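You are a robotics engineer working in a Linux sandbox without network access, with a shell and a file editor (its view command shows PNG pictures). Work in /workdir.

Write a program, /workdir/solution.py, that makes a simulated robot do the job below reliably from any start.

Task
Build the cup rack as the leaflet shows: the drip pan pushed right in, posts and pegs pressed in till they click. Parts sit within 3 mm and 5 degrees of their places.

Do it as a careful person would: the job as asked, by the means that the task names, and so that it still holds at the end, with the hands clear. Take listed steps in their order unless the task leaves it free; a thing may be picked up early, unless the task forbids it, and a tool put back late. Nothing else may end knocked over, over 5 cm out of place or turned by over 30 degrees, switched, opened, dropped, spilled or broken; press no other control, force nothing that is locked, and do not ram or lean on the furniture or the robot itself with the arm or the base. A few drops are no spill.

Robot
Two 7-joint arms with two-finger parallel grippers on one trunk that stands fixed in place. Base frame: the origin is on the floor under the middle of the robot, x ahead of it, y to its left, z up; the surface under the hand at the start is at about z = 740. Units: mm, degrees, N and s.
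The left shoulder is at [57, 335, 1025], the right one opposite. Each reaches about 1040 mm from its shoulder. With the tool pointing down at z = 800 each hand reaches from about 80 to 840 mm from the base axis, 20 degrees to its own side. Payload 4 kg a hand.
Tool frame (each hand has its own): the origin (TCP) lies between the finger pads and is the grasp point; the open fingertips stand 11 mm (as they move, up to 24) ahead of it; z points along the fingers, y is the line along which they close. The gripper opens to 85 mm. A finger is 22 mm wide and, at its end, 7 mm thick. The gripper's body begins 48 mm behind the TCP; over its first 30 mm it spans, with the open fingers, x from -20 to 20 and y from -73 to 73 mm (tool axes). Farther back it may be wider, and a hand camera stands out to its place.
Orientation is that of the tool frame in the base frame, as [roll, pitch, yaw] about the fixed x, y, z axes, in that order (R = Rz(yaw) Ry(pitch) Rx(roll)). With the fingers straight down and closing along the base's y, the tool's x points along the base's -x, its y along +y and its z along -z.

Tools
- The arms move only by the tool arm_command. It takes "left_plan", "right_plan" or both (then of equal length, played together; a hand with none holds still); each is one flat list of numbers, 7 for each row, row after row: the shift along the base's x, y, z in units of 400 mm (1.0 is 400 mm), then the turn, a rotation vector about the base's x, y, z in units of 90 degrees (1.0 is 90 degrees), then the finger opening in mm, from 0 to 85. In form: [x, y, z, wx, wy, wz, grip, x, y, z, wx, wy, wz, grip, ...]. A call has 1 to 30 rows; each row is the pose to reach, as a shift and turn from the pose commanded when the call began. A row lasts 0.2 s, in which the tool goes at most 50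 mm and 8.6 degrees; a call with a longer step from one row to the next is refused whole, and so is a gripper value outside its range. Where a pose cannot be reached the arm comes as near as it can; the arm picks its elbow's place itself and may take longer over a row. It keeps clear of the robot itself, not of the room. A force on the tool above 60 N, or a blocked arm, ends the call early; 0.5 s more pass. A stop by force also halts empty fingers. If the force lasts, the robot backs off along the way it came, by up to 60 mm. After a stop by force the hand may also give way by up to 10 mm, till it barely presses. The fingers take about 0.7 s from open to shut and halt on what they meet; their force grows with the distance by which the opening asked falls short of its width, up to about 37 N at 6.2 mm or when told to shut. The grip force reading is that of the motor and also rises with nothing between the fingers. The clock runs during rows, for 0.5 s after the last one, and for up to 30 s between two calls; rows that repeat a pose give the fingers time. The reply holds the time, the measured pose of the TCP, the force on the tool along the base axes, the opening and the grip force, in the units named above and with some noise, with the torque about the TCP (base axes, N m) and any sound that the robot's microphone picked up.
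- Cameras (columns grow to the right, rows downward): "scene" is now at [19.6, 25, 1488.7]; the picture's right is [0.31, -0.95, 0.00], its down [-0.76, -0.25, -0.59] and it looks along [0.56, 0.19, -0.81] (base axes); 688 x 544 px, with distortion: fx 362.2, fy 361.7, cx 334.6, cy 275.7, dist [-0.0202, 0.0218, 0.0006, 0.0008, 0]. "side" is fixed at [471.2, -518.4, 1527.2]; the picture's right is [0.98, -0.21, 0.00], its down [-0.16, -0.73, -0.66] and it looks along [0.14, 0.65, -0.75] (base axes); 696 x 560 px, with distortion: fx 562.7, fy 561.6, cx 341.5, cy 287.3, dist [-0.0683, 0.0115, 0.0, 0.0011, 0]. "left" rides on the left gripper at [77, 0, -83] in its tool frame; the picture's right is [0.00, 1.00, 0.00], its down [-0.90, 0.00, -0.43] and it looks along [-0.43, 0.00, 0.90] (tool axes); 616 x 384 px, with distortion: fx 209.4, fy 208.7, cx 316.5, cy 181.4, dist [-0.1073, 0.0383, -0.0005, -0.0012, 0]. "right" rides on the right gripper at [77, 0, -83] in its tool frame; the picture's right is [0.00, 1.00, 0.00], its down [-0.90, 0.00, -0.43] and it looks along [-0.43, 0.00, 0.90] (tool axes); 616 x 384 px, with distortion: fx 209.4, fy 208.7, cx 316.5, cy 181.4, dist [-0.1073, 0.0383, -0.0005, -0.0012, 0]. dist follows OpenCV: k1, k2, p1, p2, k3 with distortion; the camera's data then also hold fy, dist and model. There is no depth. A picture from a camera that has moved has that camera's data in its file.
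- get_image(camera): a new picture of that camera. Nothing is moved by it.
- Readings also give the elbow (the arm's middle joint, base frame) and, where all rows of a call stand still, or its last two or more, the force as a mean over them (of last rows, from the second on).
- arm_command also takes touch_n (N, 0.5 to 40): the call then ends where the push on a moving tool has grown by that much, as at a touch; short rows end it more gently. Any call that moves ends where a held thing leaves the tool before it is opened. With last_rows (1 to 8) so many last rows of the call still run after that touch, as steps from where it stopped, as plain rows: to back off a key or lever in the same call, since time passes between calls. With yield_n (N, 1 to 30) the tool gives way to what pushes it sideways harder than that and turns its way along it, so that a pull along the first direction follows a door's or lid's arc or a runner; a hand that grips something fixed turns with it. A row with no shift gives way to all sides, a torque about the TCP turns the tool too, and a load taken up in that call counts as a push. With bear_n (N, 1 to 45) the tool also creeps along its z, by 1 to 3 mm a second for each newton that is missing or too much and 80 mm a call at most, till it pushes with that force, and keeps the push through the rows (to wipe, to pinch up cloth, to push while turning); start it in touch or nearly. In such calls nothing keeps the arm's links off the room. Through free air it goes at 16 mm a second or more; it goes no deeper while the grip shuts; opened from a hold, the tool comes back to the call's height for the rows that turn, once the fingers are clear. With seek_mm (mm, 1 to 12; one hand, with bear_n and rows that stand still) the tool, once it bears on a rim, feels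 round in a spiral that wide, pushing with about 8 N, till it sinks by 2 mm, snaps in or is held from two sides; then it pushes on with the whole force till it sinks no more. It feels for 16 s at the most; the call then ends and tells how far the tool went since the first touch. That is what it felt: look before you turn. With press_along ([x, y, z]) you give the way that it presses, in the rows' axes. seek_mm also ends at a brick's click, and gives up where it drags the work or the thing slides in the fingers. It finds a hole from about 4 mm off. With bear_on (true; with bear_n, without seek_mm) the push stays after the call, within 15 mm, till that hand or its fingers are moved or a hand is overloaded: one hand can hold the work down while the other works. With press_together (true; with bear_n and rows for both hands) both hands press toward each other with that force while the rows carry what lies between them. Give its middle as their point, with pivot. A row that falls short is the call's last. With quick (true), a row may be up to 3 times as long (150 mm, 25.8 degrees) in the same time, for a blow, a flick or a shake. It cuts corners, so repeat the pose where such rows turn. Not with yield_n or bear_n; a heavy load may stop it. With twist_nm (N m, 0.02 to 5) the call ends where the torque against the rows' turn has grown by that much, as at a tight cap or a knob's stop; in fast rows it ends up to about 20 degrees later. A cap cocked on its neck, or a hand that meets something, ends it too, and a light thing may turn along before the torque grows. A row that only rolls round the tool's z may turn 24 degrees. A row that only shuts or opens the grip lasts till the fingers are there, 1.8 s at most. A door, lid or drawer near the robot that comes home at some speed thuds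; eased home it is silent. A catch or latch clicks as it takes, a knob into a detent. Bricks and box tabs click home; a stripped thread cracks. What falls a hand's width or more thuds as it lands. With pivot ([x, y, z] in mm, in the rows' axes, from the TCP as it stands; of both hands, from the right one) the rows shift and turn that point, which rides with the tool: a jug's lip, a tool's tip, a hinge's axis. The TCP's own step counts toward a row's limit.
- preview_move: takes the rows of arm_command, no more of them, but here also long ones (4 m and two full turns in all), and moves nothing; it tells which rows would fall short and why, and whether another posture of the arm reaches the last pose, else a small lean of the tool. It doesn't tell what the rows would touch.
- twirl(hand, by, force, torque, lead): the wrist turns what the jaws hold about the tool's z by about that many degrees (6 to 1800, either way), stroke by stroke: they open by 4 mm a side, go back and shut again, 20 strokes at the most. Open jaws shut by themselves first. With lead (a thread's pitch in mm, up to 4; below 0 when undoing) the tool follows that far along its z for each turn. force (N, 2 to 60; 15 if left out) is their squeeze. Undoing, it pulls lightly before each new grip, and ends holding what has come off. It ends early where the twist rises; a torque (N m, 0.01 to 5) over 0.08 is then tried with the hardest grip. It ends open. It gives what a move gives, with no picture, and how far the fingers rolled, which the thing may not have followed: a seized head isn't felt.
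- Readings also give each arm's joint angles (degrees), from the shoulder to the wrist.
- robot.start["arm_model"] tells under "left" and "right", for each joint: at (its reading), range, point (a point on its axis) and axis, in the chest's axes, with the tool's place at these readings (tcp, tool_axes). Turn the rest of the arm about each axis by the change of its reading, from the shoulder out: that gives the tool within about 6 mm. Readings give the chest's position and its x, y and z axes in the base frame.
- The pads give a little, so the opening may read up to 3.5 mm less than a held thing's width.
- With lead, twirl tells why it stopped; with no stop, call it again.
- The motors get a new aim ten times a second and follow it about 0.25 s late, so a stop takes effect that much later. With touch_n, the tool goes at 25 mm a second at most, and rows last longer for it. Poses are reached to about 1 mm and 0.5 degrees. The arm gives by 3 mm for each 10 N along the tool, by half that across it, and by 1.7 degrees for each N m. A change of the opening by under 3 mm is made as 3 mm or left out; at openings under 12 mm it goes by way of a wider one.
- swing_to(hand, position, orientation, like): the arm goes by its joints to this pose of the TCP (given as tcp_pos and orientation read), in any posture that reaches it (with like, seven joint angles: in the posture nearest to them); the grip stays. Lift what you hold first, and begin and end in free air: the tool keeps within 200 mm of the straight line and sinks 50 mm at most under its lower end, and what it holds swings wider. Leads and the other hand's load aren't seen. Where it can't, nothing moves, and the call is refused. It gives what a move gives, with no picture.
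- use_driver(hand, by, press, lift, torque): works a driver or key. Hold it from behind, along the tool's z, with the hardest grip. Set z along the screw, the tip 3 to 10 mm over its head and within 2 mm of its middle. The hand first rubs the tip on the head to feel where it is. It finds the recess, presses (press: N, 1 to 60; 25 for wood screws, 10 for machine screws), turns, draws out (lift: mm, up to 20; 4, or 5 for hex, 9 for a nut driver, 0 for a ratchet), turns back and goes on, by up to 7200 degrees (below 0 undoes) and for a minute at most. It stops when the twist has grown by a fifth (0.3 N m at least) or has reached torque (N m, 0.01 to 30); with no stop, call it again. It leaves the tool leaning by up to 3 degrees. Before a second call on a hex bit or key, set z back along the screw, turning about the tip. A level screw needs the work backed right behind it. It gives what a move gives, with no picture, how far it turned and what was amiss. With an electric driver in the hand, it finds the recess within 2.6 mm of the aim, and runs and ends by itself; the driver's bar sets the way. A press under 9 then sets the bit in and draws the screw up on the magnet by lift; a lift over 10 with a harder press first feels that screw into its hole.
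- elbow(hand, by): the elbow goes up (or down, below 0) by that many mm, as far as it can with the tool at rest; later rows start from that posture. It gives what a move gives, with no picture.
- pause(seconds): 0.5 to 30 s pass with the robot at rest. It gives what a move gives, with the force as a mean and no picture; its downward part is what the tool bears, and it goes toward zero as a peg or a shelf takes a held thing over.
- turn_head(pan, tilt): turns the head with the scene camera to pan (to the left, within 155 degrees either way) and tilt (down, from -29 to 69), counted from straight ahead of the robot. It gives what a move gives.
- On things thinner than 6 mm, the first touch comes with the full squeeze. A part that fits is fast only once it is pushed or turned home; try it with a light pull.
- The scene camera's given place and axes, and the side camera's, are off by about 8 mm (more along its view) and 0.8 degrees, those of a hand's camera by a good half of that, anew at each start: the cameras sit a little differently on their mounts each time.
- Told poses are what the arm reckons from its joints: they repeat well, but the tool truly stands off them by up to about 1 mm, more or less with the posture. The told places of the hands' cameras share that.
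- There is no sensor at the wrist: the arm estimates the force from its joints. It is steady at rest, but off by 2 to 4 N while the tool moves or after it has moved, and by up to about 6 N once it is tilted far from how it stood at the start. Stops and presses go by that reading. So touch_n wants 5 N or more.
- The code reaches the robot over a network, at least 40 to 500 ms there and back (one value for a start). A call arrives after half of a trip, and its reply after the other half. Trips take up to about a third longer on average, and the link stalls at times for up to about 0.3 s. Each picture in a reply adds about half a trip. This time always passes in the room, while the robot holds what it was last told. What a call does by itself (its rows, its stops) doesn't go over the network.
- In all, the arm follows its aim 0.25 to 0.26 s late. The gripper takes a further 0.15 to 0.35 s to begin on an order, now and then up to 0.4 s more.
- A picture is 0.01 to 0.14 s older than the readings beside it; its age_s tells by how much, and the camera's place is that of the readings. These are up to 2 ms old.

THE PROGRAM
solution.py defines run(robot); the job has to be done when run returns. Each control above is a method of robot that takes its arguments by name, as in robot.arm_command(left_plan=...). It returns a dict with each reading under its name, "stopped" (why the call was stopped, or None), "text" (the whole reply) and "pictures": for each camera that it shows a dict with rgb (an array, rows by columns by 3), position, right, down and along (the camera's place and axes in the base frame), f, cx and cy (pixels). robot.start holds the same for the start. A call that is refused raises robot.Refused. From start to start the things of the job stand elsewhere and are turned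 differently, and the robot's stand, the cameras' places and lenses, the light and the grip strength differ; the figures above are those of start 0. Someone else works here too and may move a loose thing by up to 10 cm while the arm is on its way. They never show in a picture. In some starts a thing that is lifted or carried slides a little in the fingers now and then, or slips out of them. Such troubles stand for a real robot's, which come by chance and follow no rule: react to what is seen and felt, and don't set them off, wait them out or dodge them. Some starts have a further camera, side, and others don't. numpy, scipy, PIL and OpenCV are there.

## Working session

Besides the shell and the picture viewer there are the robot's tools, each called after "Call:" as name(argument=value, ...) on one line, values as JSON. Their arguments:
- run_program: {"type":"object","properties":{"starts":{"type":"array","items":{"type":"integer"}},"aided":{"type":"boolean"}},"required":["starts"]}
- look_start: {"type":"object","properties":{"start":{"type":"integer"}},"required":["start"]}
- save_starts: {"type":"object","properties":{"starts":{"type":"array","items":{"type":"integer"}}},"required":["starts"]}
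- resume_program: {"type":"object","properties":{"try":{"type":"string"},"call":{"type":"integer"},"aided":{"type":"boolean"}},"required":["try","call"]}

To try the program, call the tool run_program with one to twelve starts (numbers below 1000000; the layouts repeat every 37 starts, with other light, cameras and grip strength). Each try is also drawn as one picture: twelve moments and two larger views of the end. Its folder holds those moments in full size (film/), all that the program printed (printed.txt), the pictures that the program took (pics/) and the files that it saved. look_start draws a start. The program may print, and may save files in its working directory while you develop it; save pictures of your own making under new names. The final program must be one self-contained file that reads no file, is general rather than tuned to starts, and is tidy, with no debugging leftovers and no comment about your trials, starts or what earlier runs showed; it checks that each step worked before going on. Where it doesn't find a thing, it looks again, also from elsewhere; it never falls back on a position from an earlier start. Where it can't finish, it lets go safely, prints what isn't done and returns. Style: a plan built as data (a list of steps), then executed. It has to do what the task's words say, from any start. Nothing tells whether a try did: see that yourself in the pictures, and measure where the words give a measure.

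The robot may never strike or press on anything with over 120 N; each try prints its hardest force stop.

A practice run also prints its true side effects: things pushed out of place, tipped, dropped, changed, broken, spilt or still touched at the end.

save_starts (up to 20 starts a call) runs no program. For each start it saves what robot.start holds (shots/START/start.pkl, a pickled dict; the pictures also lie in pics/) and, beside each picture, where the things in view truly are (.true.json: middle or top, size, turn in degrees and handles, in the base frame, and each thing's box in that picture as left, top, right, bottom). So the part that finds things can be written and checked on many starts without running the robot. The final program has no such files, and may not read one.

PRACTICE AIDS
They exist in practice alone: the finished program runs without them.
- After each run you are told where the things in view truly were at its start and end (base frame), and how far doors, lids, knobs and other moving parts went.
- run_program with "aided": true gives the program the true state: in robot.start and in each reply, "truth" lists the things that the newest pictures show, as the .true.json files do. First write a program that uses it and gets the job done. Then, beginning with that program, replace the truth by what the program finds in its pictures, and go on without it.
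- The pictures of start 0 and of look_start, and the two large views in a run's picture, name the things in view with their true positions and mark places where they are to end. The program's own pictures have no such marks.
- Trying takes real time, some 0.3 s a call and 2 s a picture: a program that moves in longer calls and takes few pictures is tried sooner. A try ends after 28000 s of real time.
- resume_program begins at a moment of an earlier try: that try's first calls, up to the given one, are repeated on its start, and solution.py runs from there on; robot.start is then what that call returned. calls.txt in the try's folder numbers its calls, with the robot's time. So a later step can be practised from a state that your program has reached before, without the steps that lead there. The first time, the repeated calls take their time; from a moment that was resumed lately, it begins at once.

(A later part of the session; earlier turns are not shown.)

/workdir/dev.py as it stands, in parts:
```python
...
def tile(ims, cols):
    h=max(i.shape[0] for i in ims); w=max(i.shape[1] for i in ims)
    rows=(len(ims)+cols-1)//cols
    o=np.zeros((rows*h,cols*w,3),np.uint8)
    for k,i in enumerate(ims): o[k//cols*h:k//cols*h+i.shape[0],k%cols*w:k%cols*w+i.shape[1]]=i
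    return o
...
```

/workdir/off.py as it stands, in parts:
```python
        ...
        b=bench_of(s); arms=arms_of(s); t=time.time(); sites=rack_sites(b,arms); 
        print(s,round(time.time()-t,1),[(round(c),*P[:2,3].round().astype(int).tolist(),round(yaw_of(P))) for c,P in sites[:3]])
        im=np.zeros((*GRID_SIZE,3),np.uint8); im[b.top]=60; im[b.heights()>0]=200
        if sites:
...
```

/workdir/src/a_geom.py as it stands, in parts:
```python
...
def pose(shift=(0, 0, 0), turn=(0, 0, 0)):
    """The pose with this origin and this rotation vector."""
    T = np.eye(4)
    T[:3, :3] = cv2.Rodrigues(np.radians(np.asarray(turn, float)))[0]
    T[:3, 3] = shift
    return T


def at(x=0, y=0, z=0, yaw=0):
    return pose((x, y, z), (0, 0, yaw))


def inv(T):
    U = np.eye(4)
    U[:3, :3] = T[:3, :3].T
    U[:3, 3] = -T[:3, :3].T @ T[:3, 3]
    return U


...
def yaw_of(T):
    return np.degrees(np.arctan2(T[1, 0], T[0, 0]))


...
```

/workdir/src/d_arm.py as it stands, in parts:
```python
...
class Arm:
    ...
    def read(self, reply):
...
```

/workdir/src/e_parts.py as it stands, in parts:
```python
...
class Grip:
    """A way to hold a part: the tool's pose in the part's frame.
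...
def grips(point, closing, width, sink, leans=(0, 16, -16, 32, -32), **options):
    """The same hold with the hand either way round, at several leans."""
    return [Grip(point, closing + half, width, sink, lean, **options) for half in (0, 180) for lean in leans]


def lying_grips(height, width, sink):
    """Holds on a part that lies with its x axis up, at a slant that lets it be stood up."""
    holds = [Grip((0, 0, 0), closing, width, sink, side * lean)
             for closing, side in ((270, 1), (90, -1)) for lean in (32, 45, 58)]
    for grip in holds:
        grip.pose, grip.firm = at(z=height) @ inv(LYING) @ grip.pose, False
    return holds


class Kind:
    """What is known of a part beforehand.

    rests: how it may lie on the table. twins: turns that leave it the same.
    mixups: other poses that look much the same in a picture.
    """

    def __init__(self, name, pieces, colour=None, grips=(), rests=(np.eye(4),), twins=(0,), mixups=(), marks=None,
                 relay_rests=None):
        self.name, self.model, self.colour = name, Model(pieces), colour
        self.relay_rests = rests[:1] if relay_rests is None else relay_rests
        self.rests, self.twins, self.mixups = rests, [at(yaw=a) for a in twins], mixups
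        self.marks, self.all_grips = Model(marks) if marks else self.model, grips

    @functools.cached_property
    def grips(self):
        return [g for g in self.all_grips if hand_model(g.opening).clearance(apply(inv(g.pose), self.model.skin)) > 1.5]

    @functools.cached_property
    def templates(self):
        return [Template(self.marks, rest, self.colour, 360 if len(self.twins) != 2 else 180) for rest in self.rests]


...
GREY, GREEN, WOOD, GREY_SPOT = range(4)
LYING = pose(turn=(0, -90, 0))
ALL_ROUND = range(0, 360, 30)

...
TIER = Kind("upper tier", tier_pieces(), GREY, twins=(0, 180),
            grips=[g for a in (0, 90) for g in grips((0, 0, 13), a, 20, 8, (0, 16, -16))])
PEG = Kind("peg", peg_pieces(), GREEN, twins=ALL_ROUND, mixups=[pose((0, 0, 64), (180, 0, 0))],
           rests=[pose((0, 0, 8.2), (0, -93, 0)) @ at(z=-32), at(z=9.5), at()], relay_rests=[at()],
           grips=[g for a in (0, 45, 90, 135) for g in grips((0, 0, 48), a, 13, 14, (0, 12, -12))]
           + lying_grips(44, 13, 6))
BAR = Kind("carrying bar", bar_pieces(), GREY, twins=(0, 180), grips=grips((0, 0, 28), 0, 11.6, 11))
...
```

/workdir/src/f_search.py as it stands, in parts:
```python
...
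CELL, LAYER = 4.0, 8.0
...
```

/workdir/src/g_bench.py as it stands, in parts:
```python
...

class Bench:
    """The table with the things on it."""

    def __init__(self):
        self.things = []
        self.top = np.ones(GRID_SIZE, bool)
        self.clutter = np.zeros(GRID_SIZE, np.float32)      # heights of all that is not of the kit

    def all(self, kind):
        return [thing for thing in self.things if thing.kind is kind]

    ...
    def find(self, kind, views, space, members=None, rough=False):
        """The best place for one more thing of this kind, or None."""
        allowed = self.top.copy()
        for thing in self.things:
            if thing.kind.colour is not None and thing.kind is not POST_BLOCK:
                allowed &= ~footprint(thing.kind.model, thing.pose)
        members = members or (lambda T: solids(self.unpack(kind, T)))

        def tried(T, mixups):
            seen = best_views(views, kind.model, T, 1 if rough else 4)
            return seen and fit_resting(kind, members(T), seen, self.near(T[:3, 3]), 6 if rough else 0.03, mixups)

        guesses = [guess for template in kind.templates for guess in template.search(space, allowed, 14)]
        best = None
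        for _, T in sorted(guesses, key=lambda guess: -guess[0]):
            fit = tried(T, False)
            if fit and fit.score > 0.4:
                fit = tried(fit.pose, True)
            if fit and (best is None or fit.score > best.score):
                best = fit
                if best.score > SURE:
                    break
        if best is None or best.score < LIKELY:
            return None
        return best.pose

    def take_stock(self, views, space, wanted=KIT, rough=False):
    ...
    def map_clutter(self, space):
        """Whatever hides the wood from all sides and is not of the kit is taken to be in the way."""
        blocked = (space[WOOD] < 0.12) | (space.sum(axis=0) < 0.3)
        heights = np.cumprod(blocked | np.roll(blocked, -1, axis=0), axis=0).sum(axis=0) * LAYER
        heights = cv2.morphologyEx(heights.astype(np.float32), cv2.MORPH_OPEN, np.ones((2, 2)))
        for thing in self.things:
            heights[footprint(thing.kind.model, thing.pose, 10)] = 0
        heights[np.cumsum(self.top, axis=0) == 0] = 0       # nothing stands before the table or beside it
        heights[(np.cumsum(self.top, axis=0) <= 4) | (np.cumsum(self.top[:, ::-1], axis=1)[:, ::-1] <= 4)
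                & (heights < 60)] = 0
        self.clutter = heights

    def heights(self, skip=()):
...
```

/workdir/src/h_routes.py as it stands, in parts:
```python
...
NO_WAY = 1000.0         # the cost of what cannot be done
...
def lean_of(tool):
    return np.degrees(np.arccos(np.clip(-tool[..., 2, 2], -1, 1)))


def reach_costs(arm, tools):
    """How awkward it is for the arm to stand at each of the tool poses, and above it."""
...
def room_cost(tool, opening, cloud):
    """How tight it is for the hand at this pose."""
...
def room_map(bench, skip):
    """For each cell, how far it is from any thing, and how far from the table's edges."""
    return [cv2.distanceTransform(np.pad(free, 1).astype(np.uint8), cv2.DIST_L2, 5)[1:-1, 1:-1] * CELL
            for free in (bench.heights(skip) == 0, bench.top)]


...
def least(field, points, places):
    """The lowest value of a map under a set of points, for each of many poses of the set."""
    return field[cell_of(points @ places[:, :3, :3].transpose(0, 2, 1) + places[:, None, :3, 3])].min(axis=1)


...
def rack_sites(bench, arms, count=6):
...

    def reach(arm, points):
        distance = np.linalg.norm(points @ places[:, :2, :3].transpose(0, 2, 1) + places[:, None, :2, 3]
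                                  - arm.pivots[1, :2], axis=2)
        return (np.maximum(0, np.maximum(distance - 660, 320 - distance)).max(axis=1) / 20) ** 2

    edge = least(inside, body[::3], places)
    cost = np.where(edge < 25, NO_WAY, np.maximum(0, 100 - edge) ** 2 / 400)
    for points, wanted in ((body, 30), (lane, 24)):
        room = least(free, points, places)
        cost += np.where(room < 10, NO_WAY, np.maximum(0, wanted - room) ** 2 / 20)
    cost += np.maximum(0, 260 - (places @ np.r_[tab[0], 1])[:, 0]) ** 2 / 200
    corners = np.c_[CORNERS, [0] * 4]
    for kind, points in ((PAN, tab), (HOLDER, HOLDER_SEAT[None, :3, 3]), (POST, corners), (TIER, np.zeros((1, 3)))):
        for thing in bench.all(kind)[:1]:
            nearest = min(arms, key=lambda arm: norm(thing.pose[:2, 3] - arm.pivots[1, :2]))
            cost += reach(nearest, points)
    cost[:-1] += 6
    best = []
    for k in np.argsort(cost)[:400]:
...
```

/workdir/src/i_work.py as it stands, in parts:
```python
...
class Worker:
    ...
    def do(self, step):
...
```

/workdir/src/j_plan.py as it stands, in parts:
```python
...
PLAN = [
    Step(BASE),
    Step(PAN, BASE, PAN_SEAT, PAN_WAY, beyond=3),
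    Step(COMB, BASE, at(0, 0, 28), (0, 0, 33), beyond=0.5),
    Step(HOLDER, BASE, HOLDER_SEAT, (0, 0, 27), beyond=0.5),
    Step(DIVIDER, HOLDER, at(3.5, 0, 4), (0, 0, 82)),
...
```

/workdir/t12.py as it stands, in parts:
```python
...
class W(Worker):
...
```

```bash
cd /workdir && python3 - <<'EOF'
p='src/e_parts.py'; s=open(p).read()
s=s.replace("for lean in (32, 45, 58)]","for lean in (0, 32, 45, 58)]")
s=s.replace('''rests=[pose((0, 0, 8.2), (0, -93, 0)) @ at(z=-32), at(z=9.5), at()], relay_rests=[at()],''','''rests=[PEG_LYING, at(z=9.5), at()], relay_rests=[at(), PEG_LYING],''')
s=s.replace('''ALL_ROUND = range''','''PEG_LYING = pose((0, 0, 8.2), (0, -93, 0)) @ at(z=-32)
ALL_ROUND = range''')
open(p,'w').write(s)
EOF
cat > t13.py <<'EOF'
from t12 import *
def dbg(k, kind):
    w=W(k)
    for st in PLAN:
        try: w.do(st)
        except Setback as e:
            print(k, w.out, e)
            b=w.bench
            for th in [t for t in b.all(st.kind) if not t.step]:
                cloud=b.cloud([th]); print(th.pose[:3,3].round(), round(yaw_of(th.pose)))
                for g in th.kind.grips:
                    T=th.pose@g.pose
                    print('   ',g.firm, round(float(lean_of(T))), [round(float(reach_costs(a,T[None])[0])) for a in w.arms], round(room_cost(T,g.opening,cloud)))
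            im=cv2.applyColorMap((np.clip(b.heights(),0,255)).astype(np.uint8),cv2.COLORMAP_JET)[::-1,::-1]
            cv2.imwrite(f'v/h{k}.png',cv2.resize(im,None,fx=2,fy=2,interpolation=0))
            return
    print(k,'ok',' '.join(w.out))
for k in map(int,sys.argv[1:]): dbg(k,None)
EOF
(python3 t13.py 0 1 3 4 > v/o1.txt 2>&1 &  python3 t13.py 7 16 21 23 35 36 > v/o2.txt 2>&1; wait; cat v/o1.txt v/o2.txt | cut -c1-330)
```

```text
0 ['base:l16>', 'pan:r16>', 'pan:r16/16(7)', 'comb:l16/16(18)', 'hold:r0/0(4)', 'divi:r16/16(5)', 'post:l0/0(0)', 'post:l16/16(1)', 'post:r0/0(0)', 'post:r16/16(1)', 'tier:l0/0(0)', 'peg:l48>', 'peg:l0/0(0)', 'peg:r35>', 'peg:l0/0(0)', 'peg:r35>', 'peg:l0/0(0)', 'bar:l0/0(0)'] there is no way to bring the carrying bar to its pla
[745. 187. 740.] 5
    True 0 [2, 1000] 1000
    True 16 [1000, 1000] 1000
    True 16 [0, 1000] 1000
    True 32 [1000, 1000] 1000
    True 32 [3, 1000] 1000
    True 0 [2, 1000] 1000
    True 16 [0, 1000] 1000
    True 16 [1000, 1000] 1000
    True 32 [3, 1000] 1000
    True 32 [1000, 1000] 1000
1 ['base:l16>', 'pan:r0>', 'pan:r16/16(7)', 'comb:l16/16(4)', 'hold:r28/28(21)', 'divi:l16/16(5)', 'post:l0/0(0)', 'post:r0/0(0)', 'post:r16/16(1)', 'post:r0/0(0)', 'tier:l16/16(1)', 'peg:l3>', 'peg:r48>', 'peg:l0/0(0)'] there is no way to bring the peg to its place
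[479. -57. 750.] 101
    True 93 [51, 1000] 1000
    True 93 [58, 1000] 1000
    True 93 [49, 1000] 1000
    True 93 [51, 1000] 1000
    True 93 [49, 1000] 1000
    True 93 [58, 1000] 1000
    True 93 [51, 1000] 1000
    True 85 [43, 1000] 1000
    True 101 [67, 1000] 1000
    True 93 [51, 1000] 1000
    True 101 [67, 1000] 1000
    True 85 [43, 1000] 1000
    True 93 [51, 1000] 1000
    True 81 [35, 1000] 1000
    True 105 [81, 1000] 1000
    True 93 [1000, 1000] 1000
    True 105 [1000, 1000] 1000
    True 81 [1000, 1000] 1000
    True 93 [51, 1000] 1000
    True 85 [38, 1000] 1000
    True 101 [78, 1000] 1000
    True 93 [51, 1000] 1000
    True 101 [78, 1000] 1000
    True 85 [38, 1000] 1000
    False 3 [0, 0] 1000
    False 35 [5, 4] 1000
    False 48 [1000, 12] 1000
    False 61 [1000, 1000] 1000
    False 3 [0, 0] 1000
    False 35 [5, 4] 1000
    False 48 [10, 12] 1000
    False 61 [20, 1000] 1000
[ 497. -175.  750.] 80
    True 93 [49, 1000] 1000
    True 93 [49, 1000] 1000
    True 93 [50, 1000] 1000
    True 93 [49, 1000] 1000
    True 93 [50, 1000] 1000
    True 93 [49, 1000] 1000
    True 93 [49, 1000] 1000
    True 85 [38, 1000] 1000
    True 101 [67, 1000] 1000
    True 93 [55, 1000] 1000
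    True 101 [80, 1000] 1000
    True 85 [39, 1000] 1000
    True 93 [49, 1000] 1000
    True 81 [34, 1000] 1000
    True 105 [74, 1000] 1000
    True 93 [62, 1000] 1000
    True 105 [80, 1000] 1000
    True 81 [45, 1000] 1000
    True 93 [49, 1000] 1000
    True 85 [38, 1000] 1000
    True 101 [65, 1000] 1000
    True 93 [49, 1000] 1000
    True 101 [65, 1000] 1000
    True 85 [38, 1000] 1000
    False 3 [0, 0] 1000
    False 35 [4, 5] 1000
    False 48 [8, 13] 1000
    False 61 [17, 1000] 1000
    False 3 [0, 0] 1000
    False 35 [4, 4] 1000
    False 48 [8, 13] 1000
    False 61 [16, 1000] 1000
3 ['base:l16>', 'pan:r16>', 'pan:l0/0(16)', 'comb:l16/16(1)', 'hold:r16/16(8)', 'divi:l16/16(6)', 'post:l16/16(1)', 'post:r0/0(0)', 'post:r16/16(2)', 'post:r0/0(0)', 'tier:l0/0(0)', 'peg:r12/12(0)', 'peg:r35>', 'peg:r0/0(0)'] there is no way to bring the peg to its place
[ 520. -190.  750.] -95
    True 93 [1000, 51] 1000
    True 93 [1000, 58] 1000
    True 93 [1000, 49] 1000
    True 93 [1000, 51] 1000
    True 93 [1000, 49] 1000
    True 93 [1000, 58] 1000
    True 93 [1000, 51] 1000
    True 85 [1000, 39] 1000
    True 101 [1000, 68] 1000
    True 93 [1000, 51] 1000
    True 101 [1000, 68] 1000
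    True 85 [1000, 39] 1000
    True 93 [1000, 51] 1000
    True 81 [1000, 34] 1000
    True 105 [1000, 82] 1000
    True 93 [1000, 1000] 1000
    True 105 [1000, 1000] 1000
    True 81 [1000, 1000] 1000
    True 93 [1000, 51] 1000
    True 85 [1000, 38] 1000
    True 101 [1000, 78] 1000
    True 93 [1000, 51] 1000
    True 101 [1000, 78] 1000
    True 85 [1000, 38] 1000
    False 3 [1000, 0] 1000
    False 35 [1000, 4] 1000
    False 48 [1000, 14] 1000
    False 61 [1000, 30] 1000
    False 3 [1000, 0] 1000
    False 35 [1000, 4] 1000
    False 48 [1000, 8] 1000
    False 61 [1000, 16] 1000
4 ['base:l16>', 'pan:r0/0(34)', 'comb:l16/16(29)', 'hold:r16/16(29)', 'divi:l16/16(5)', 'post:r0/0(0)', 'post:r0/0(0)', 'post:r16/16(1)', 'post:r0/0(0)', 'tier:l0/0(0)', 'peg:r35>', 'peg:l12/12(0)'] there is no way to bring the peg to its place
[ 550. -233.  750.] -83
    True 93 [1000, 67] 1000
    True 93 [1000, 1000] 1000
    True 93 [1000, 55] 1000
    True 93 [1000, 67] 1000
    True 93 [1000, 55] 1000
    True 93 [1000, 1000] 1000
    True 93 [1000, 67] 1000
    True 85 [1000, 1000] 1000
    True 101 [1000, 1000] 1000
    True 93 [1000, 67] 1000
    True 101 [1000, 1000] 1000
    True 85 [1000, 1000] 1000
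    True 93 [1000, 67] 1000
    True 81 [1000, 39] 1000
    True 105 [1000, 1000] 1000
    True 93 [1000, 67] 1000
    True 105 [1000, 1000] 1000
    True 81 [1000, 39] 1000
    True 93 [1000, 67] 1000
    True 85 [1000, 40] 1000
    True 101 [1000, 1000] 1000
    True 93 [1000, 1000] 1000
    True 101 [1000, 1000] 1000
    True 85 [1000, 49] 1000
    False 3 [1000, 0] 1000
    False 35 [1000, 4] 1000
    False 48 [1000, 8] 1000
    False 61 [1000, 17] 1000
    False 3 [1000, 0] 1000
    False 35 [1000, 4] 1000
    False 48 [1000, 8] 1000
    False 61 [1000, 16] 1000
[ 481. -174.  750.] 43
    True 93 [1000, 1000] 1000
    True 93 [1000, 1000] 1000
    True 93 [1000, 1000] 1000
    True 93 [1000, 1000] 1000
    True 93 [1000, 1000] 1000
    True 93 [1000, 1000] 1000
    True 93 [1000, 1000] 1000
    True 85 [1000, 1000] 1000
    True 101 [1000, 1000] 1000
    True 93 [1000, 1000] 1000
    True 101 [1000, 1000] 1000
    True 85 [1000, 1000] 1000
    True 93 [1000, 1000] 1000
    True 81 [1000, 1000] 1000
    True 105 [1000, 1000] 1000
    True 93 [1000, 1000] 1000
    True 105 [1000, 1000] 1000
    True 81 [1000, 1000] 1000
    True 93 [1000, 1000] 1000
    True 85 [1000, 1000] 1000
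    True 101 [1000, 1000] 1000
    True 93 [1000, 1000] 1000
    True 101 [1000, 1000] 1000
    True 85 [1000, 1000] 1000
    False 3 [0, 13] 1000
    False 35 [4, 1000] 1000
    False 48 [9, 1000] 1000
    False 61 [1000, 1000] 1000
    False 3 [0, 0] 1000
    False 35 [4, 9] 1000
    False 48 [9, 1000] 1000
    False 61 [1000, 1000] 1000
7 ['base:l16>', 'pan:l16>', 'pan:r16/16(43)', 'comb:l0/0(2)', 'hold:r16/16(1)', 'divi:r16/16(5)', 'post:r0/0(0)', 'post:l16/16(1)', 'post:r0/0(0)', 'post:r16/16(4)', 'tier:l0/0(0)', 'peg:l48>', 'peg:r0/0(0)', 'peg:r48>', 'peg:l0/0(0)'] there is no way to bring the peg to its place
[391.  12. 750.] 141
    True 93 [1000, 1000] 1000
    True 93 [1000, 1000] 1000
    True 93 [1000, 1000] 1000
    True 93 [1000, 1000] 1000
    True 93 [1000, 1000] 1000
    True 93 [1000, 1000] 1000
    True 93 [1000, 1000] 1000
    True 85 [1000, 1000] 1000
    True 101 [1000, 1000] 1000
    True 93 [1000, 1000] 1000
    True 101 [1000, 1000] 1000
    True 85 [1000, 1000] 1000
    True 93 [1000, 1000] 1000
    True 81 [1000, 1000] 1000
    True 105 [1000, 1000] 1000
    True 93 [1000, 1000] 1000
    True 105 [1000, 1000] 1000
    True 81 [1000, 1000] 1000
    True 93 [1000, 1000] 1000
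    True 85 [1000, 53] 1000
    True 101 [1000, 1000] 1000
    True 93 [1000, 1000] 1000
    True 101 [1000, 1000] 1000
    True 85 [1000, 53] 1000
    False 3 [5, 0] 1000
    False 35 [1000, 4] 1000
    False 48 [1000, 13] 1000
    False 61 [1000, 1000] 1000
    False 3 [1000, 0] 1000
    False 35 [1000, 4] 1000
    False 48 [1000, 13] 1000
    False 61 [1000, 1000] 1000
16 ['base:l16>', 'pan:l16>', 'pan:l0/0(17)', 'comb:l16/16(1)', 'hold:r0/0(0)', 'divi:l16/16(5)', 'post:r0/0(0)', 'post:r0/0(0)', 'post:r16/16(1)', 'post:r0/0(0)', 'tier:l0/0(0)'] there is no way to bring the peg to its place
[ 483. -174.  750.] 126
    True 93 [1000, 53] 1000
    True 93 [1000, 50] 1000
    True 93 [64, 62] 1000
    True 93 [1000, 53] 1000
    True 93 [64, 62] 1000
    True 93 [1000, 50] 1000
    True 93 [1000, 53] 1000
    True 85 [1000, 38] 1000
    True 101 [1000, 1000] 1000
    True 93 [1000, 53] 1000
    True 101 [1000, 1000] 1000
    True 85 [1000, 38] 1000
    True 93 [1000, 53] 1000
    True 81 [1000, 34] 1000
    True 105 [1000, 86] 1000
    True 93 [1000, 1000] 1000
    True 105 [1000, 1000] 1000
    True 81 [1000, 1000] 1000
    True 93 [1000, 53] 1000
    True 85 [1000, 41] 1000
    True 101 [1000, 70] 1000
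    True 93 [1000, 53] 1000
    True 101 [1000, 70] 1000
    True 85 [1000, 41] 1000
    False 3 [0, 0] 1000
    False 35 [1000, 4] 1000
    False 48 [1000, 14] 1000
    False 61 [1000, 29] 1000
    False 3 [1000, 0] 1000
    False 35 [1000, 4] 1000
    False 48 [1000, 8] 1000
    False 61 [1000, 16] 1000
[ 505. -203.  750.] 80
    True 93 [49, 1000] 1000
    True 93 [49, 1000] 1000
    True 93 [51, 1000] 1000
    True 93 [49, 1000] 1000
    True 93 [51, 1000] 1000
    True 93 [49, 1000] 1000
    True 93 [49, 1000] 1000
    True 85 [38, 1000] 1000
    True 101 [68, 1000] 1000
    True 93 [57, 1000] 1000
    True 101 [1000, 1000] 1000
    True 85 [40, 1000] 1000
    True 93 [49, 1000] 1000
    True 81 [34, 1000] 1000
    True 105 [74, 1000] 1000
    True 93 [59, 1000] 1000
    True 105 [77, 1000] 1000
    True 81 [42, 1000] 1000
    True 93 [49, 1000] 1000
    True 85 [38, 1000] 1000
    True 101 [64, 1000] 1000
    True 93 [49, 1000] 1000
    True 101 [64, 1000] 1000
    True 85 [38, 1000] 1000
    False 3 [0, 0] 1000
    False 35 [4, 4] 1000
    False 48 [8, 10] 1000
    False 61 [16, 1000] 1000
    False 3 [0, 0] 1000
    False 35 [4, 4] 1000
    False 48 [8, 10] 1000
    False 61 [16, 1000] 1000
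[ 542. -353.  750.] 130
    True 93 [1000, 49] 1000
    True 93 [1000, 52] 1000
    True 93 [1000, 49] 1000
    True 93 [1000, 49] 1000
    True 93 [1000, 49] 1000
    True 93 [1000, 52] 1000
    True 93 [1000, 49] 1000
    True 85 [1000, 42] 1000
    True 101 [1000, 67] 1000
    True 93 [1000, 49] 1000
    True 101 [1000, 67] 1000
    True 85 [1000, 42] 1000
    True 93 [1000, 49] 1000
    True 81 [1000, 34] 1000
    True 105 [1000, 76] 1000
    True 93 [1000, 1000] 1000
    True 105 [1000, 1000] 1000
    True 81 [1000, 1000] 1000
    True 93 [1000, 49] 1000
    True 85 [1000, 38] 1000
    True 101 [1000, 67] 1000
    True 93 [1000, 50] 1000
    True 101 [1000, 68] 1000
    True 85 [1000, 38] 1000
    False 3 [1000, 1] 1000
    False 35 [20, 10] 1000
    False 48 [1000, 1000] 1000
    False 61 [1000, 1000] 1000
    False 3 [1000, 1] 1000
    False 35 [21, 7] 1000
    False 48 [1000, 13] 1000
    False 61 [1000, 20] 1000
21 ['base:l16>', 'pan:r16>', 'pan:r0/0(18)', 'comb:l16/16(2)', 'hold:r16>', 'hold:l0/0(0)', 'divi:l16/16(5)', 'post:l0/0(0)', 'post:r0/0(0)', 'post:l16/16(1)', 'post:r0/0(0)', 'tier:l0/0(0)', 'peg:l3>', 'peg:l48>', 'peg:r0/0(0)', 'peg:l61>', 'peg:r0/0(0)'] there is no way to bring the peg to its place
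[ 445. -173.  750.] 105
    True 93 [58, 1000] 1000
    True 93 [1000, 60] 1000
    True 93 [50, 1000] 1000
    True 93 [58, 1000] 1000
    True 93 [50, 1000] 1000
    True 93 [1000, 60] 1000
    True 93 [58, 1000] 1000
    True 85 [51, 44] 1000
    True 101 [72, 1000] 1000
    True 93 [58, 1000] 1000
    True 101 [72, 1000] 1000
    True 85 [51, 44] 1000
    True 93 [58, 1000] 1000
    True 81 [37, 43] 1000
    True 105 [1000, 1000] 1000
    True 93 [1000, 1000] 1000
    True 105 [1000, 1000] 1000
    True 81 [1000, 43] 1000
    True 93 [58, 1000] 1000
    True 85 [38, 1000] 1000
    True 101 [1000, 1000] 1000
    True 93 [58, 1000] 1000
    True 101 [1000, 1000] 1000
    True 85 [38, 1000] 1000
    False 3 [0, 0] 1000
    False 35 [12, 5] 1000
    False 48 [1000, 13] 1000
    False 61 [1000, 22] 1000
    False 3 [5, 0] 1000
    False 35 [12, 4] 1000
    False 48 [10, 8] 1000
    False 61 [22, 16] 1000
23 ['base:l16>', 'pan:r32>', 'pan:r0/0(16)', 'comb:l0/0(7)', 'hold:l0/0(0)', 'divi:l16/16(5)', 'post:l0/0(0)', 'post:l16/16(1)', 'post:r0/0(0)', 'post:r0/0(0)', 'tier:l0/0(0)', 'peg:l0/0(0)', 'peg:r35>', 'peg:l0/0(0)'] there is no way to bring the peg to its place
[351.  17. 750.] 36
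    True 93 [1000, 1000] 1000
    True 93 [61, 1000] 1000
    True 93 [1000, 1000] 1000
    True 93 [1000, 1000] 1000
    True 93 [1000, 1000] 1000
    True 93 [61, 1000] 1000
    True 93 [1000, 1000] 1000
    True 85 [44, 1000] 1000
    True 101 [1000, 1000] 1000
    True 93 [1000, 1000] 1000
    True 101 [1000, 1000] 1000
    True 85 [46, 1000] 1000
    True 93 [1000, 1000] 1000
    True 81 [44, 1000] 1000
    True 105 [1000, 1000] 1000
    True 93 [1000, 1000] 1000
    True 105 [1000, 1000] 1000
    True 81 [44, 1000] 1000
    True 93 [1000, 1000] 1000
    True 85 [1000, 1000] 1000
    True 101 [1000, 1000] 1000
    True 93 [1000, 1000] 1000
    True 101 [1000, 1000] 1000
    True 85 [1000, 1000] 1000
    False 3 [0, 1000] 1000
    False 35 [4, 1000] 1000
    False 48 [12, 1000] 1000
    False 61 [21, 1000] 1000
    False 3 [0, 0] 1000
    False 35 [4, 12] 1000
    False 48 [8, 1000] 1000
    False 61 [16, 1000] 1000
35 ['base:l16>', 'pan:r16/16(7)', 'comb:l16/16(5)', 'hold:r0/0(0)', 'divi:l16/16(5)', 'post:r0/0(0)', 'post:r0/0(0)', 'post:r0/0(0)', 'post:r0/0(0)', 'tier:l0/0(0)', 'peg:r35>', 'peg:l0/0(0)'] there is no way to bring the peg to its place
[ 465. -260.  750.] -39
    True 93 [1000, 1000] 1000
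    True 93 [1000, 1000] 1000
    True 93 [1000, 1000] 1000
    True 93 [1000, 1000] 1000
    True 93 [1000, 1000] 1000
    True 93 [1000, 1000] 1000
    True 93 [1000, 1000] 1000
    True 85 [1000, 1000] 1000
    True 101 [1000, 1000] 1000
    True 93 [1000, 1000] 1000
    True 101 [1000, 1000] 1000
    True 85 [1000, 1000] 1000
    True 93 [1000, 1000] 1000
    True 81 [1000, 1000] 1000
    True 105 [1000, 1000] 1000
    True 93 [1000, 1000] 1000
    True 105 [1000, 1000] 1000
    True 81 [1000, 1000] 1000
    True 93 [1000, 1000] 1000
    True 85 [1000, 1000] 1000
    True 101 [1000, 1000] 1000
    True 93 [1000, 1000] 1000
    True 101 [1000, 1000] 1000
    True 85 [1000, 1000] 1000
    False 3 [1000, 0] 1000
    False 35 [1000, 12] 1000
    False 48 [1000, 17] 1000
    False 61 [1000, 1000] 1000
    False 3 [1000, 0] 1000
    False 35 [1000, 4] 1000
    False 48 [1000, 13] 1000
    False 61 [1000, 1000] 1000
[ 505. -413.  750.] 76
    True 93 [60, 1000] 1000
    True 93 [51, 59] 1000
    True 93 [1000, 1000] 1000
    True 93 [60, 1000] 1000
    True 93 [1000, 1000] 1000
    True 93 [51, 59] 1000
    True 93 [60, 1000] 1000
    True 85 [38, 43] 1000
    True 101 [1000, 1000] 1000
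    True 93 [1000, 1000] 1000
    True 101 [1000, 1000] 1000
    True 85 [1000, 48] 1000
    True 93 [60, 1000] 1000
    True 81 [35, 43] 1000
    True 105 [1000, 1000] 1000
    True 93 [60, 1000] 1000
    True 105 [1000, 1000] 1000
    True 81 [35, 43] 1000
    True 93 [60, 1000] 1000
    True 85 [1000, 1000] 1000
    True 101 [74, 1000] 1000
    True 93 [60, 1000] 1000
    True 101 [74, 1000] 1000
    True 85 [1000, 1000] 1000
    False 3 [1000, 0] 1000
    False 35 [11, 4] 1000
    False 48 [8, 10] 1000
    False 61 [16, 19] 1000
    False 3 [1000, 0] 1000
    False 35 [11, 4] 1000
    False 48 [8, 8] 1000
    False 61 [16, 16] 1000
36 ['base:l16>', 'pan:l32>', 'pan:r16/16(7)', 'comb:l16/16(1)', 'hold:r0/0(1)', 'divi:l16/16(5)', 'post:l0/0(0)', 'post:l0/0(0)', 'post:r0/0(0)', 'post:r16/16(1)', 'tier:l0/0(0)', 'peg:r35>', 'peg:r0/0(0)'] there is no way to bring the peg to its place
[492. -64. 750.] 23
    True 93 [1000, 1000] 1000
    True 93 [1000, 1000] 1000
    True 93 [1000, 1000] 1000
    True 93 [1000, 1000] 1000
    True 93 [1000, 1000] 1000
    True 93 [1000, 1000] 1000
    True 93 [1000, 1000] 1000
    True 85 [1000, 1000] 1000
    True 101 [1000, 1000] 1000
    True 93 [1000, 1000] 1000
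    True 101 [1000, 1000] 1000
    True 85 [1000, 1000] 1000
    True 93 [1000, 1000] 1000
    True 81 [1000, 1000] 1000
    True 105 [1000, 1000] 1000
    True 93 [1000, 1000] 1000
    True 105 [1000, 1000] 1000
    True 81 [1000, 1000] 1000
    True 93 [1000, 1000] 1000
    True 85 [1000, 1000] 1000
    True 101 [1000, 1000] 1000
    True 93 [1000, 1000] 1000
    True 101 [1000, 1000] 1000
    True 85 [1000, 1000] 1000
    False 3 [0, 1000] 1000
    False 35 [11, 1000] 1000
    False 48 [1000, 1000] 1000
    False 61 [1000, 1000] 1000
    False 3 [0, 0] 1000
    False 35 [11, 1000] 1000
    False 48 [1000, 1000] 1000
    False 61 [1000, 1000] 1000
[ 552. -148.  750.] 119
    True 93 [60, 62] 1000
    True 93 [1000, 53] 1000
    True 93 [50, 1000] 1000
    True 93 [60, 62] 1000
    True 93 [50, 1000] 1000
    True 93 [1000, 53] 1000
    True 93 [60, 62] 1000
    True 85 [1000, 39] 1000
    True 101 [72, 1000] 1000
    True 93 [60, 1000] 1000
    True 101 [72, 1000] 1000
    True 85 [1000, 49] 1000
    True 93 [60, 62] 1000
    True 81 [47, 37] 1000
    True 105 [1000, 1000] 1000
    True 93 [1000, 62] 1000
    True 105 [1000, 1000] 1000
    True 81 [1000, 37] 1000
    True 93 [60, 62] 1000
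    True 85 [38, 52] 1000
    True 101 [1000, 77] 1000
    True 93 [60, 62] 1000
    True 101 [1000, 77] 1000
    True 85 [38, 52] 1000
    False 3 [0, 0] 1000
    False 35 [19, 4] 1000
    False 48 [1000, 8] 1000
    False 61 [1000, 17] 1000
    False 3 [13, 0] 1000
    False 35 [19, 4] 1000
    False 48 [17, 8] 1000
    False 61 [31, 16] 1000
```

```bash
cd /workdir && python3 -c "
from dev import *
cv2.imwrite('v/a.png',tile([cv2.imread(f'v/h{k}.png') for k in (0,1,3,4)],2))"
```

```text
(no output)
```

View /workdir/v/a.png

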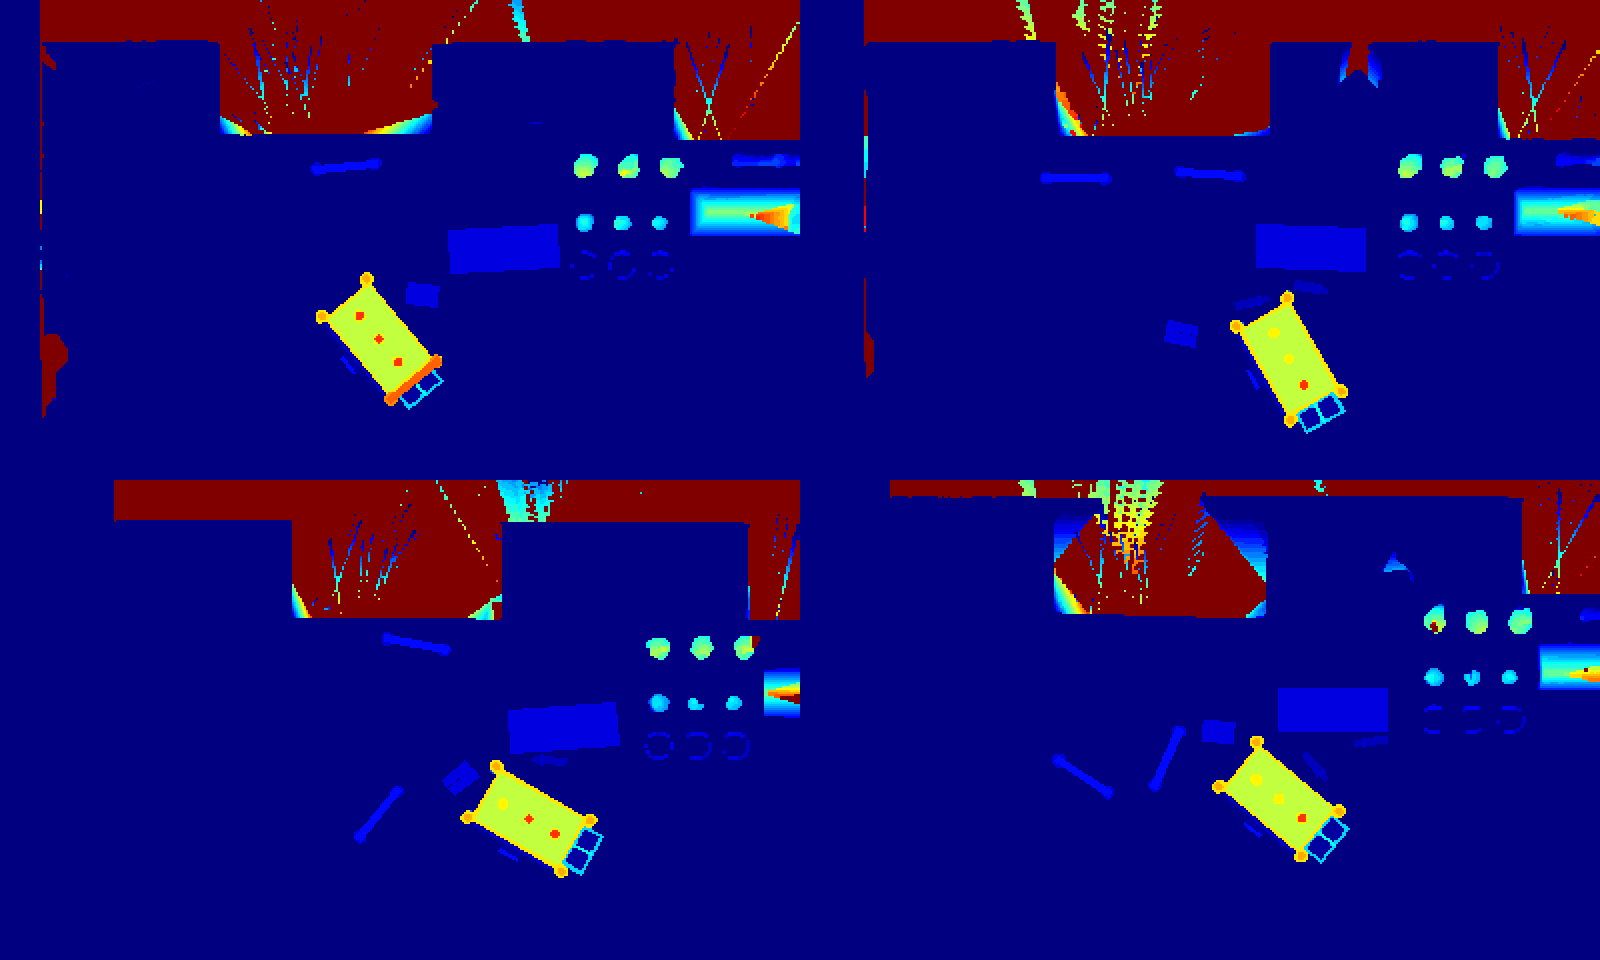

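```bash
cd /workdir && python3 - <<'EOF'
p='src/e_parts.py'; s=open(p).read()
a=s.index('def lying_grips'); b=s.index('class Kind')
s=s[:a]+'''def lying_grips(rest, holds):
    """Holds that are described for a part as it lies on the table."""
    for grip in holds:
        grip.pose, grip.firm = inv(rest) @ grip.pose, False
    return holds


def slants(point, width, sink, **options):
    """Holds across a part that lies with its head toward -x, from which it can be stood up."""
    return [Grip(point, closing, width, sink, side * lean, **options)
            for closing, side in ((270, 1), (90, -1)) for lean in (0, 32, 45, 58)]


'''+s[b:]
s=s.replace('''           + lying_grips(44, 13, 6))''','''           + lying_grips(PEG_LYING, slants((-12, 0, 7.5), 13, 6, room=14)
                         + [g for y in (6, -6) for g in grips((0, y, 8), 0, 64, 6, (0,), cost=10, room=14)]))''')
s=s.replace('LYING = pose(turn=(0, -90, 0))\n','')
open(p,'w').write(s)

p='src/g_bench.py'; s=open(p).read()
s=s.replace('''        self.clutter = heights
''','''        self.clutter = leaning_sheets(heights, self.top)
''')
s=s.replace('''class Bench:''','''def leaning_sheets(heights, top):
    """Corrects a height map for large sheets, which hide all behind them but lean back to the wall."""
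    sheet = cv2.morphologyEx(((heights > 0) & top).astype(np.uint8), cv2.MORPH_CLOSE, np.ones((3, 3)))
    sheet = cv2.morphologyEx(sheet, cv2.MORPH_OPEN, np.ones((33, 61)), borderValue=0)
    sheet = cv2.dilate(sheet, np.ones((5, 5))) > 0
    return np.where(sheet, np.minimum(heights, 2.2 * CELL * np.cumsum(sheet, axis=0)), heights).astype(np.float32)


class Bench:''')
open(p,'w').write(s)

p='src/h_routes.py'; s=open(p).read()
s=s.replace('''    for points, wanted in ((body, 30), (lane, 24)):
        room = least(free, points, places)
        cost += np.where(room < 10, NO_WAY, np.maximum(0, wanted - room) ** 2 / 20)
''','''    late = room_map(bench, [thing for thing in bench.things if thing.kind not in (TIER, PEG, BAR)])[0]
    for field, points, wanted in ((free, body, 30), (free, lane, 24), (late - 45, body, 35)):
        room = least(field, points, places)
        cost += np.where(room < 10, NO_WAY / 5 - 10 * room, np.maximum(0, wanted - room) ** 2 / 20)
        cost += NO_WAY * (field is free) * (room < 6)
''')
open(p,'w').write(s)
p='off.py'; s=open(p).read()
s=s.replace("        return b\n    b.top[:30]","        b.clutter=leaning_sheets(b.clutter,b.top)\n        return b\n    b.top[:30]")
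s=s.replace("print(s,round(time.time()-t,1),[(round(c),*P[:2,3].round().astype(int).tolist(),round(yaw_of(P))) for c,P in sites[:3]])","print(s,[(round(c),*P[:2,3].round().astype(int).tolist(),round(yaw_of(P))) for c,P in sites[:1]],end=' ')")
s=s.replace("im[b.heights()>0]=200","h=b.heights(); im[h>0]=np.clip(110+h[h>0]/2,0,255)[:,None]")
open(p,'w').write(s)
EOF
python3 off.py
```

```text
0 [(9, 400, 120, -140)] 1 [(82, 340, 200, -130)] 2 [(85, 340, -20, -120)] 3 [(50, 360, -120, -150)] 4 [(22, 400, -40, -130)] 5 [(6, 440, 40, -130)] 6 [(14, 440, 100, -150)] 7 [(114, 580, 160, -110)] 8 [(24, 400, 160, -130)] 9 [(40, 400, 220, -130)] 10 [(34, 400, 240, -30)] 11 [(15, 420, 140, -130)] 12 [(27, 420, 220, -30)] 13 [(10, 440, 80, -140)] 14 [(62, 380, 40, -110)] 15 [(26, 400, 40, -130)] 16 [(125, 540, 140, 40)] 17 [(17, 420, 180, -40)] 18 [(30, 340, 180, 90)] 19 [(12, 420, 120, -130)] 20 [(11, 460, 160, -40)] 21 [(190, 700, -260, -10)] 22 [(6, 460, 40, -130)] 23 [(52, 400, 240, -40)] 24 [(6, 460, 100, -40)] 25 [(12, 420, 120, -130)] 26 [(8, 440, 80, -130)] 27 [(114, 600, 60, -170)] 28 [(14, 420, 100, -140)] 29 [(14, 420, 120, -130)] 30 [(10, 380, 120, 80)] 31 [(20, 400, 120, -140)] 32 [(23, 340, 160, 90)] 33 [(11, 440, 100, -140)] 34 [(9, 440, 80, -140)] 35 [(6, 460, -60, -140)] 36 [(44, 340, -240, 80)] 
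```

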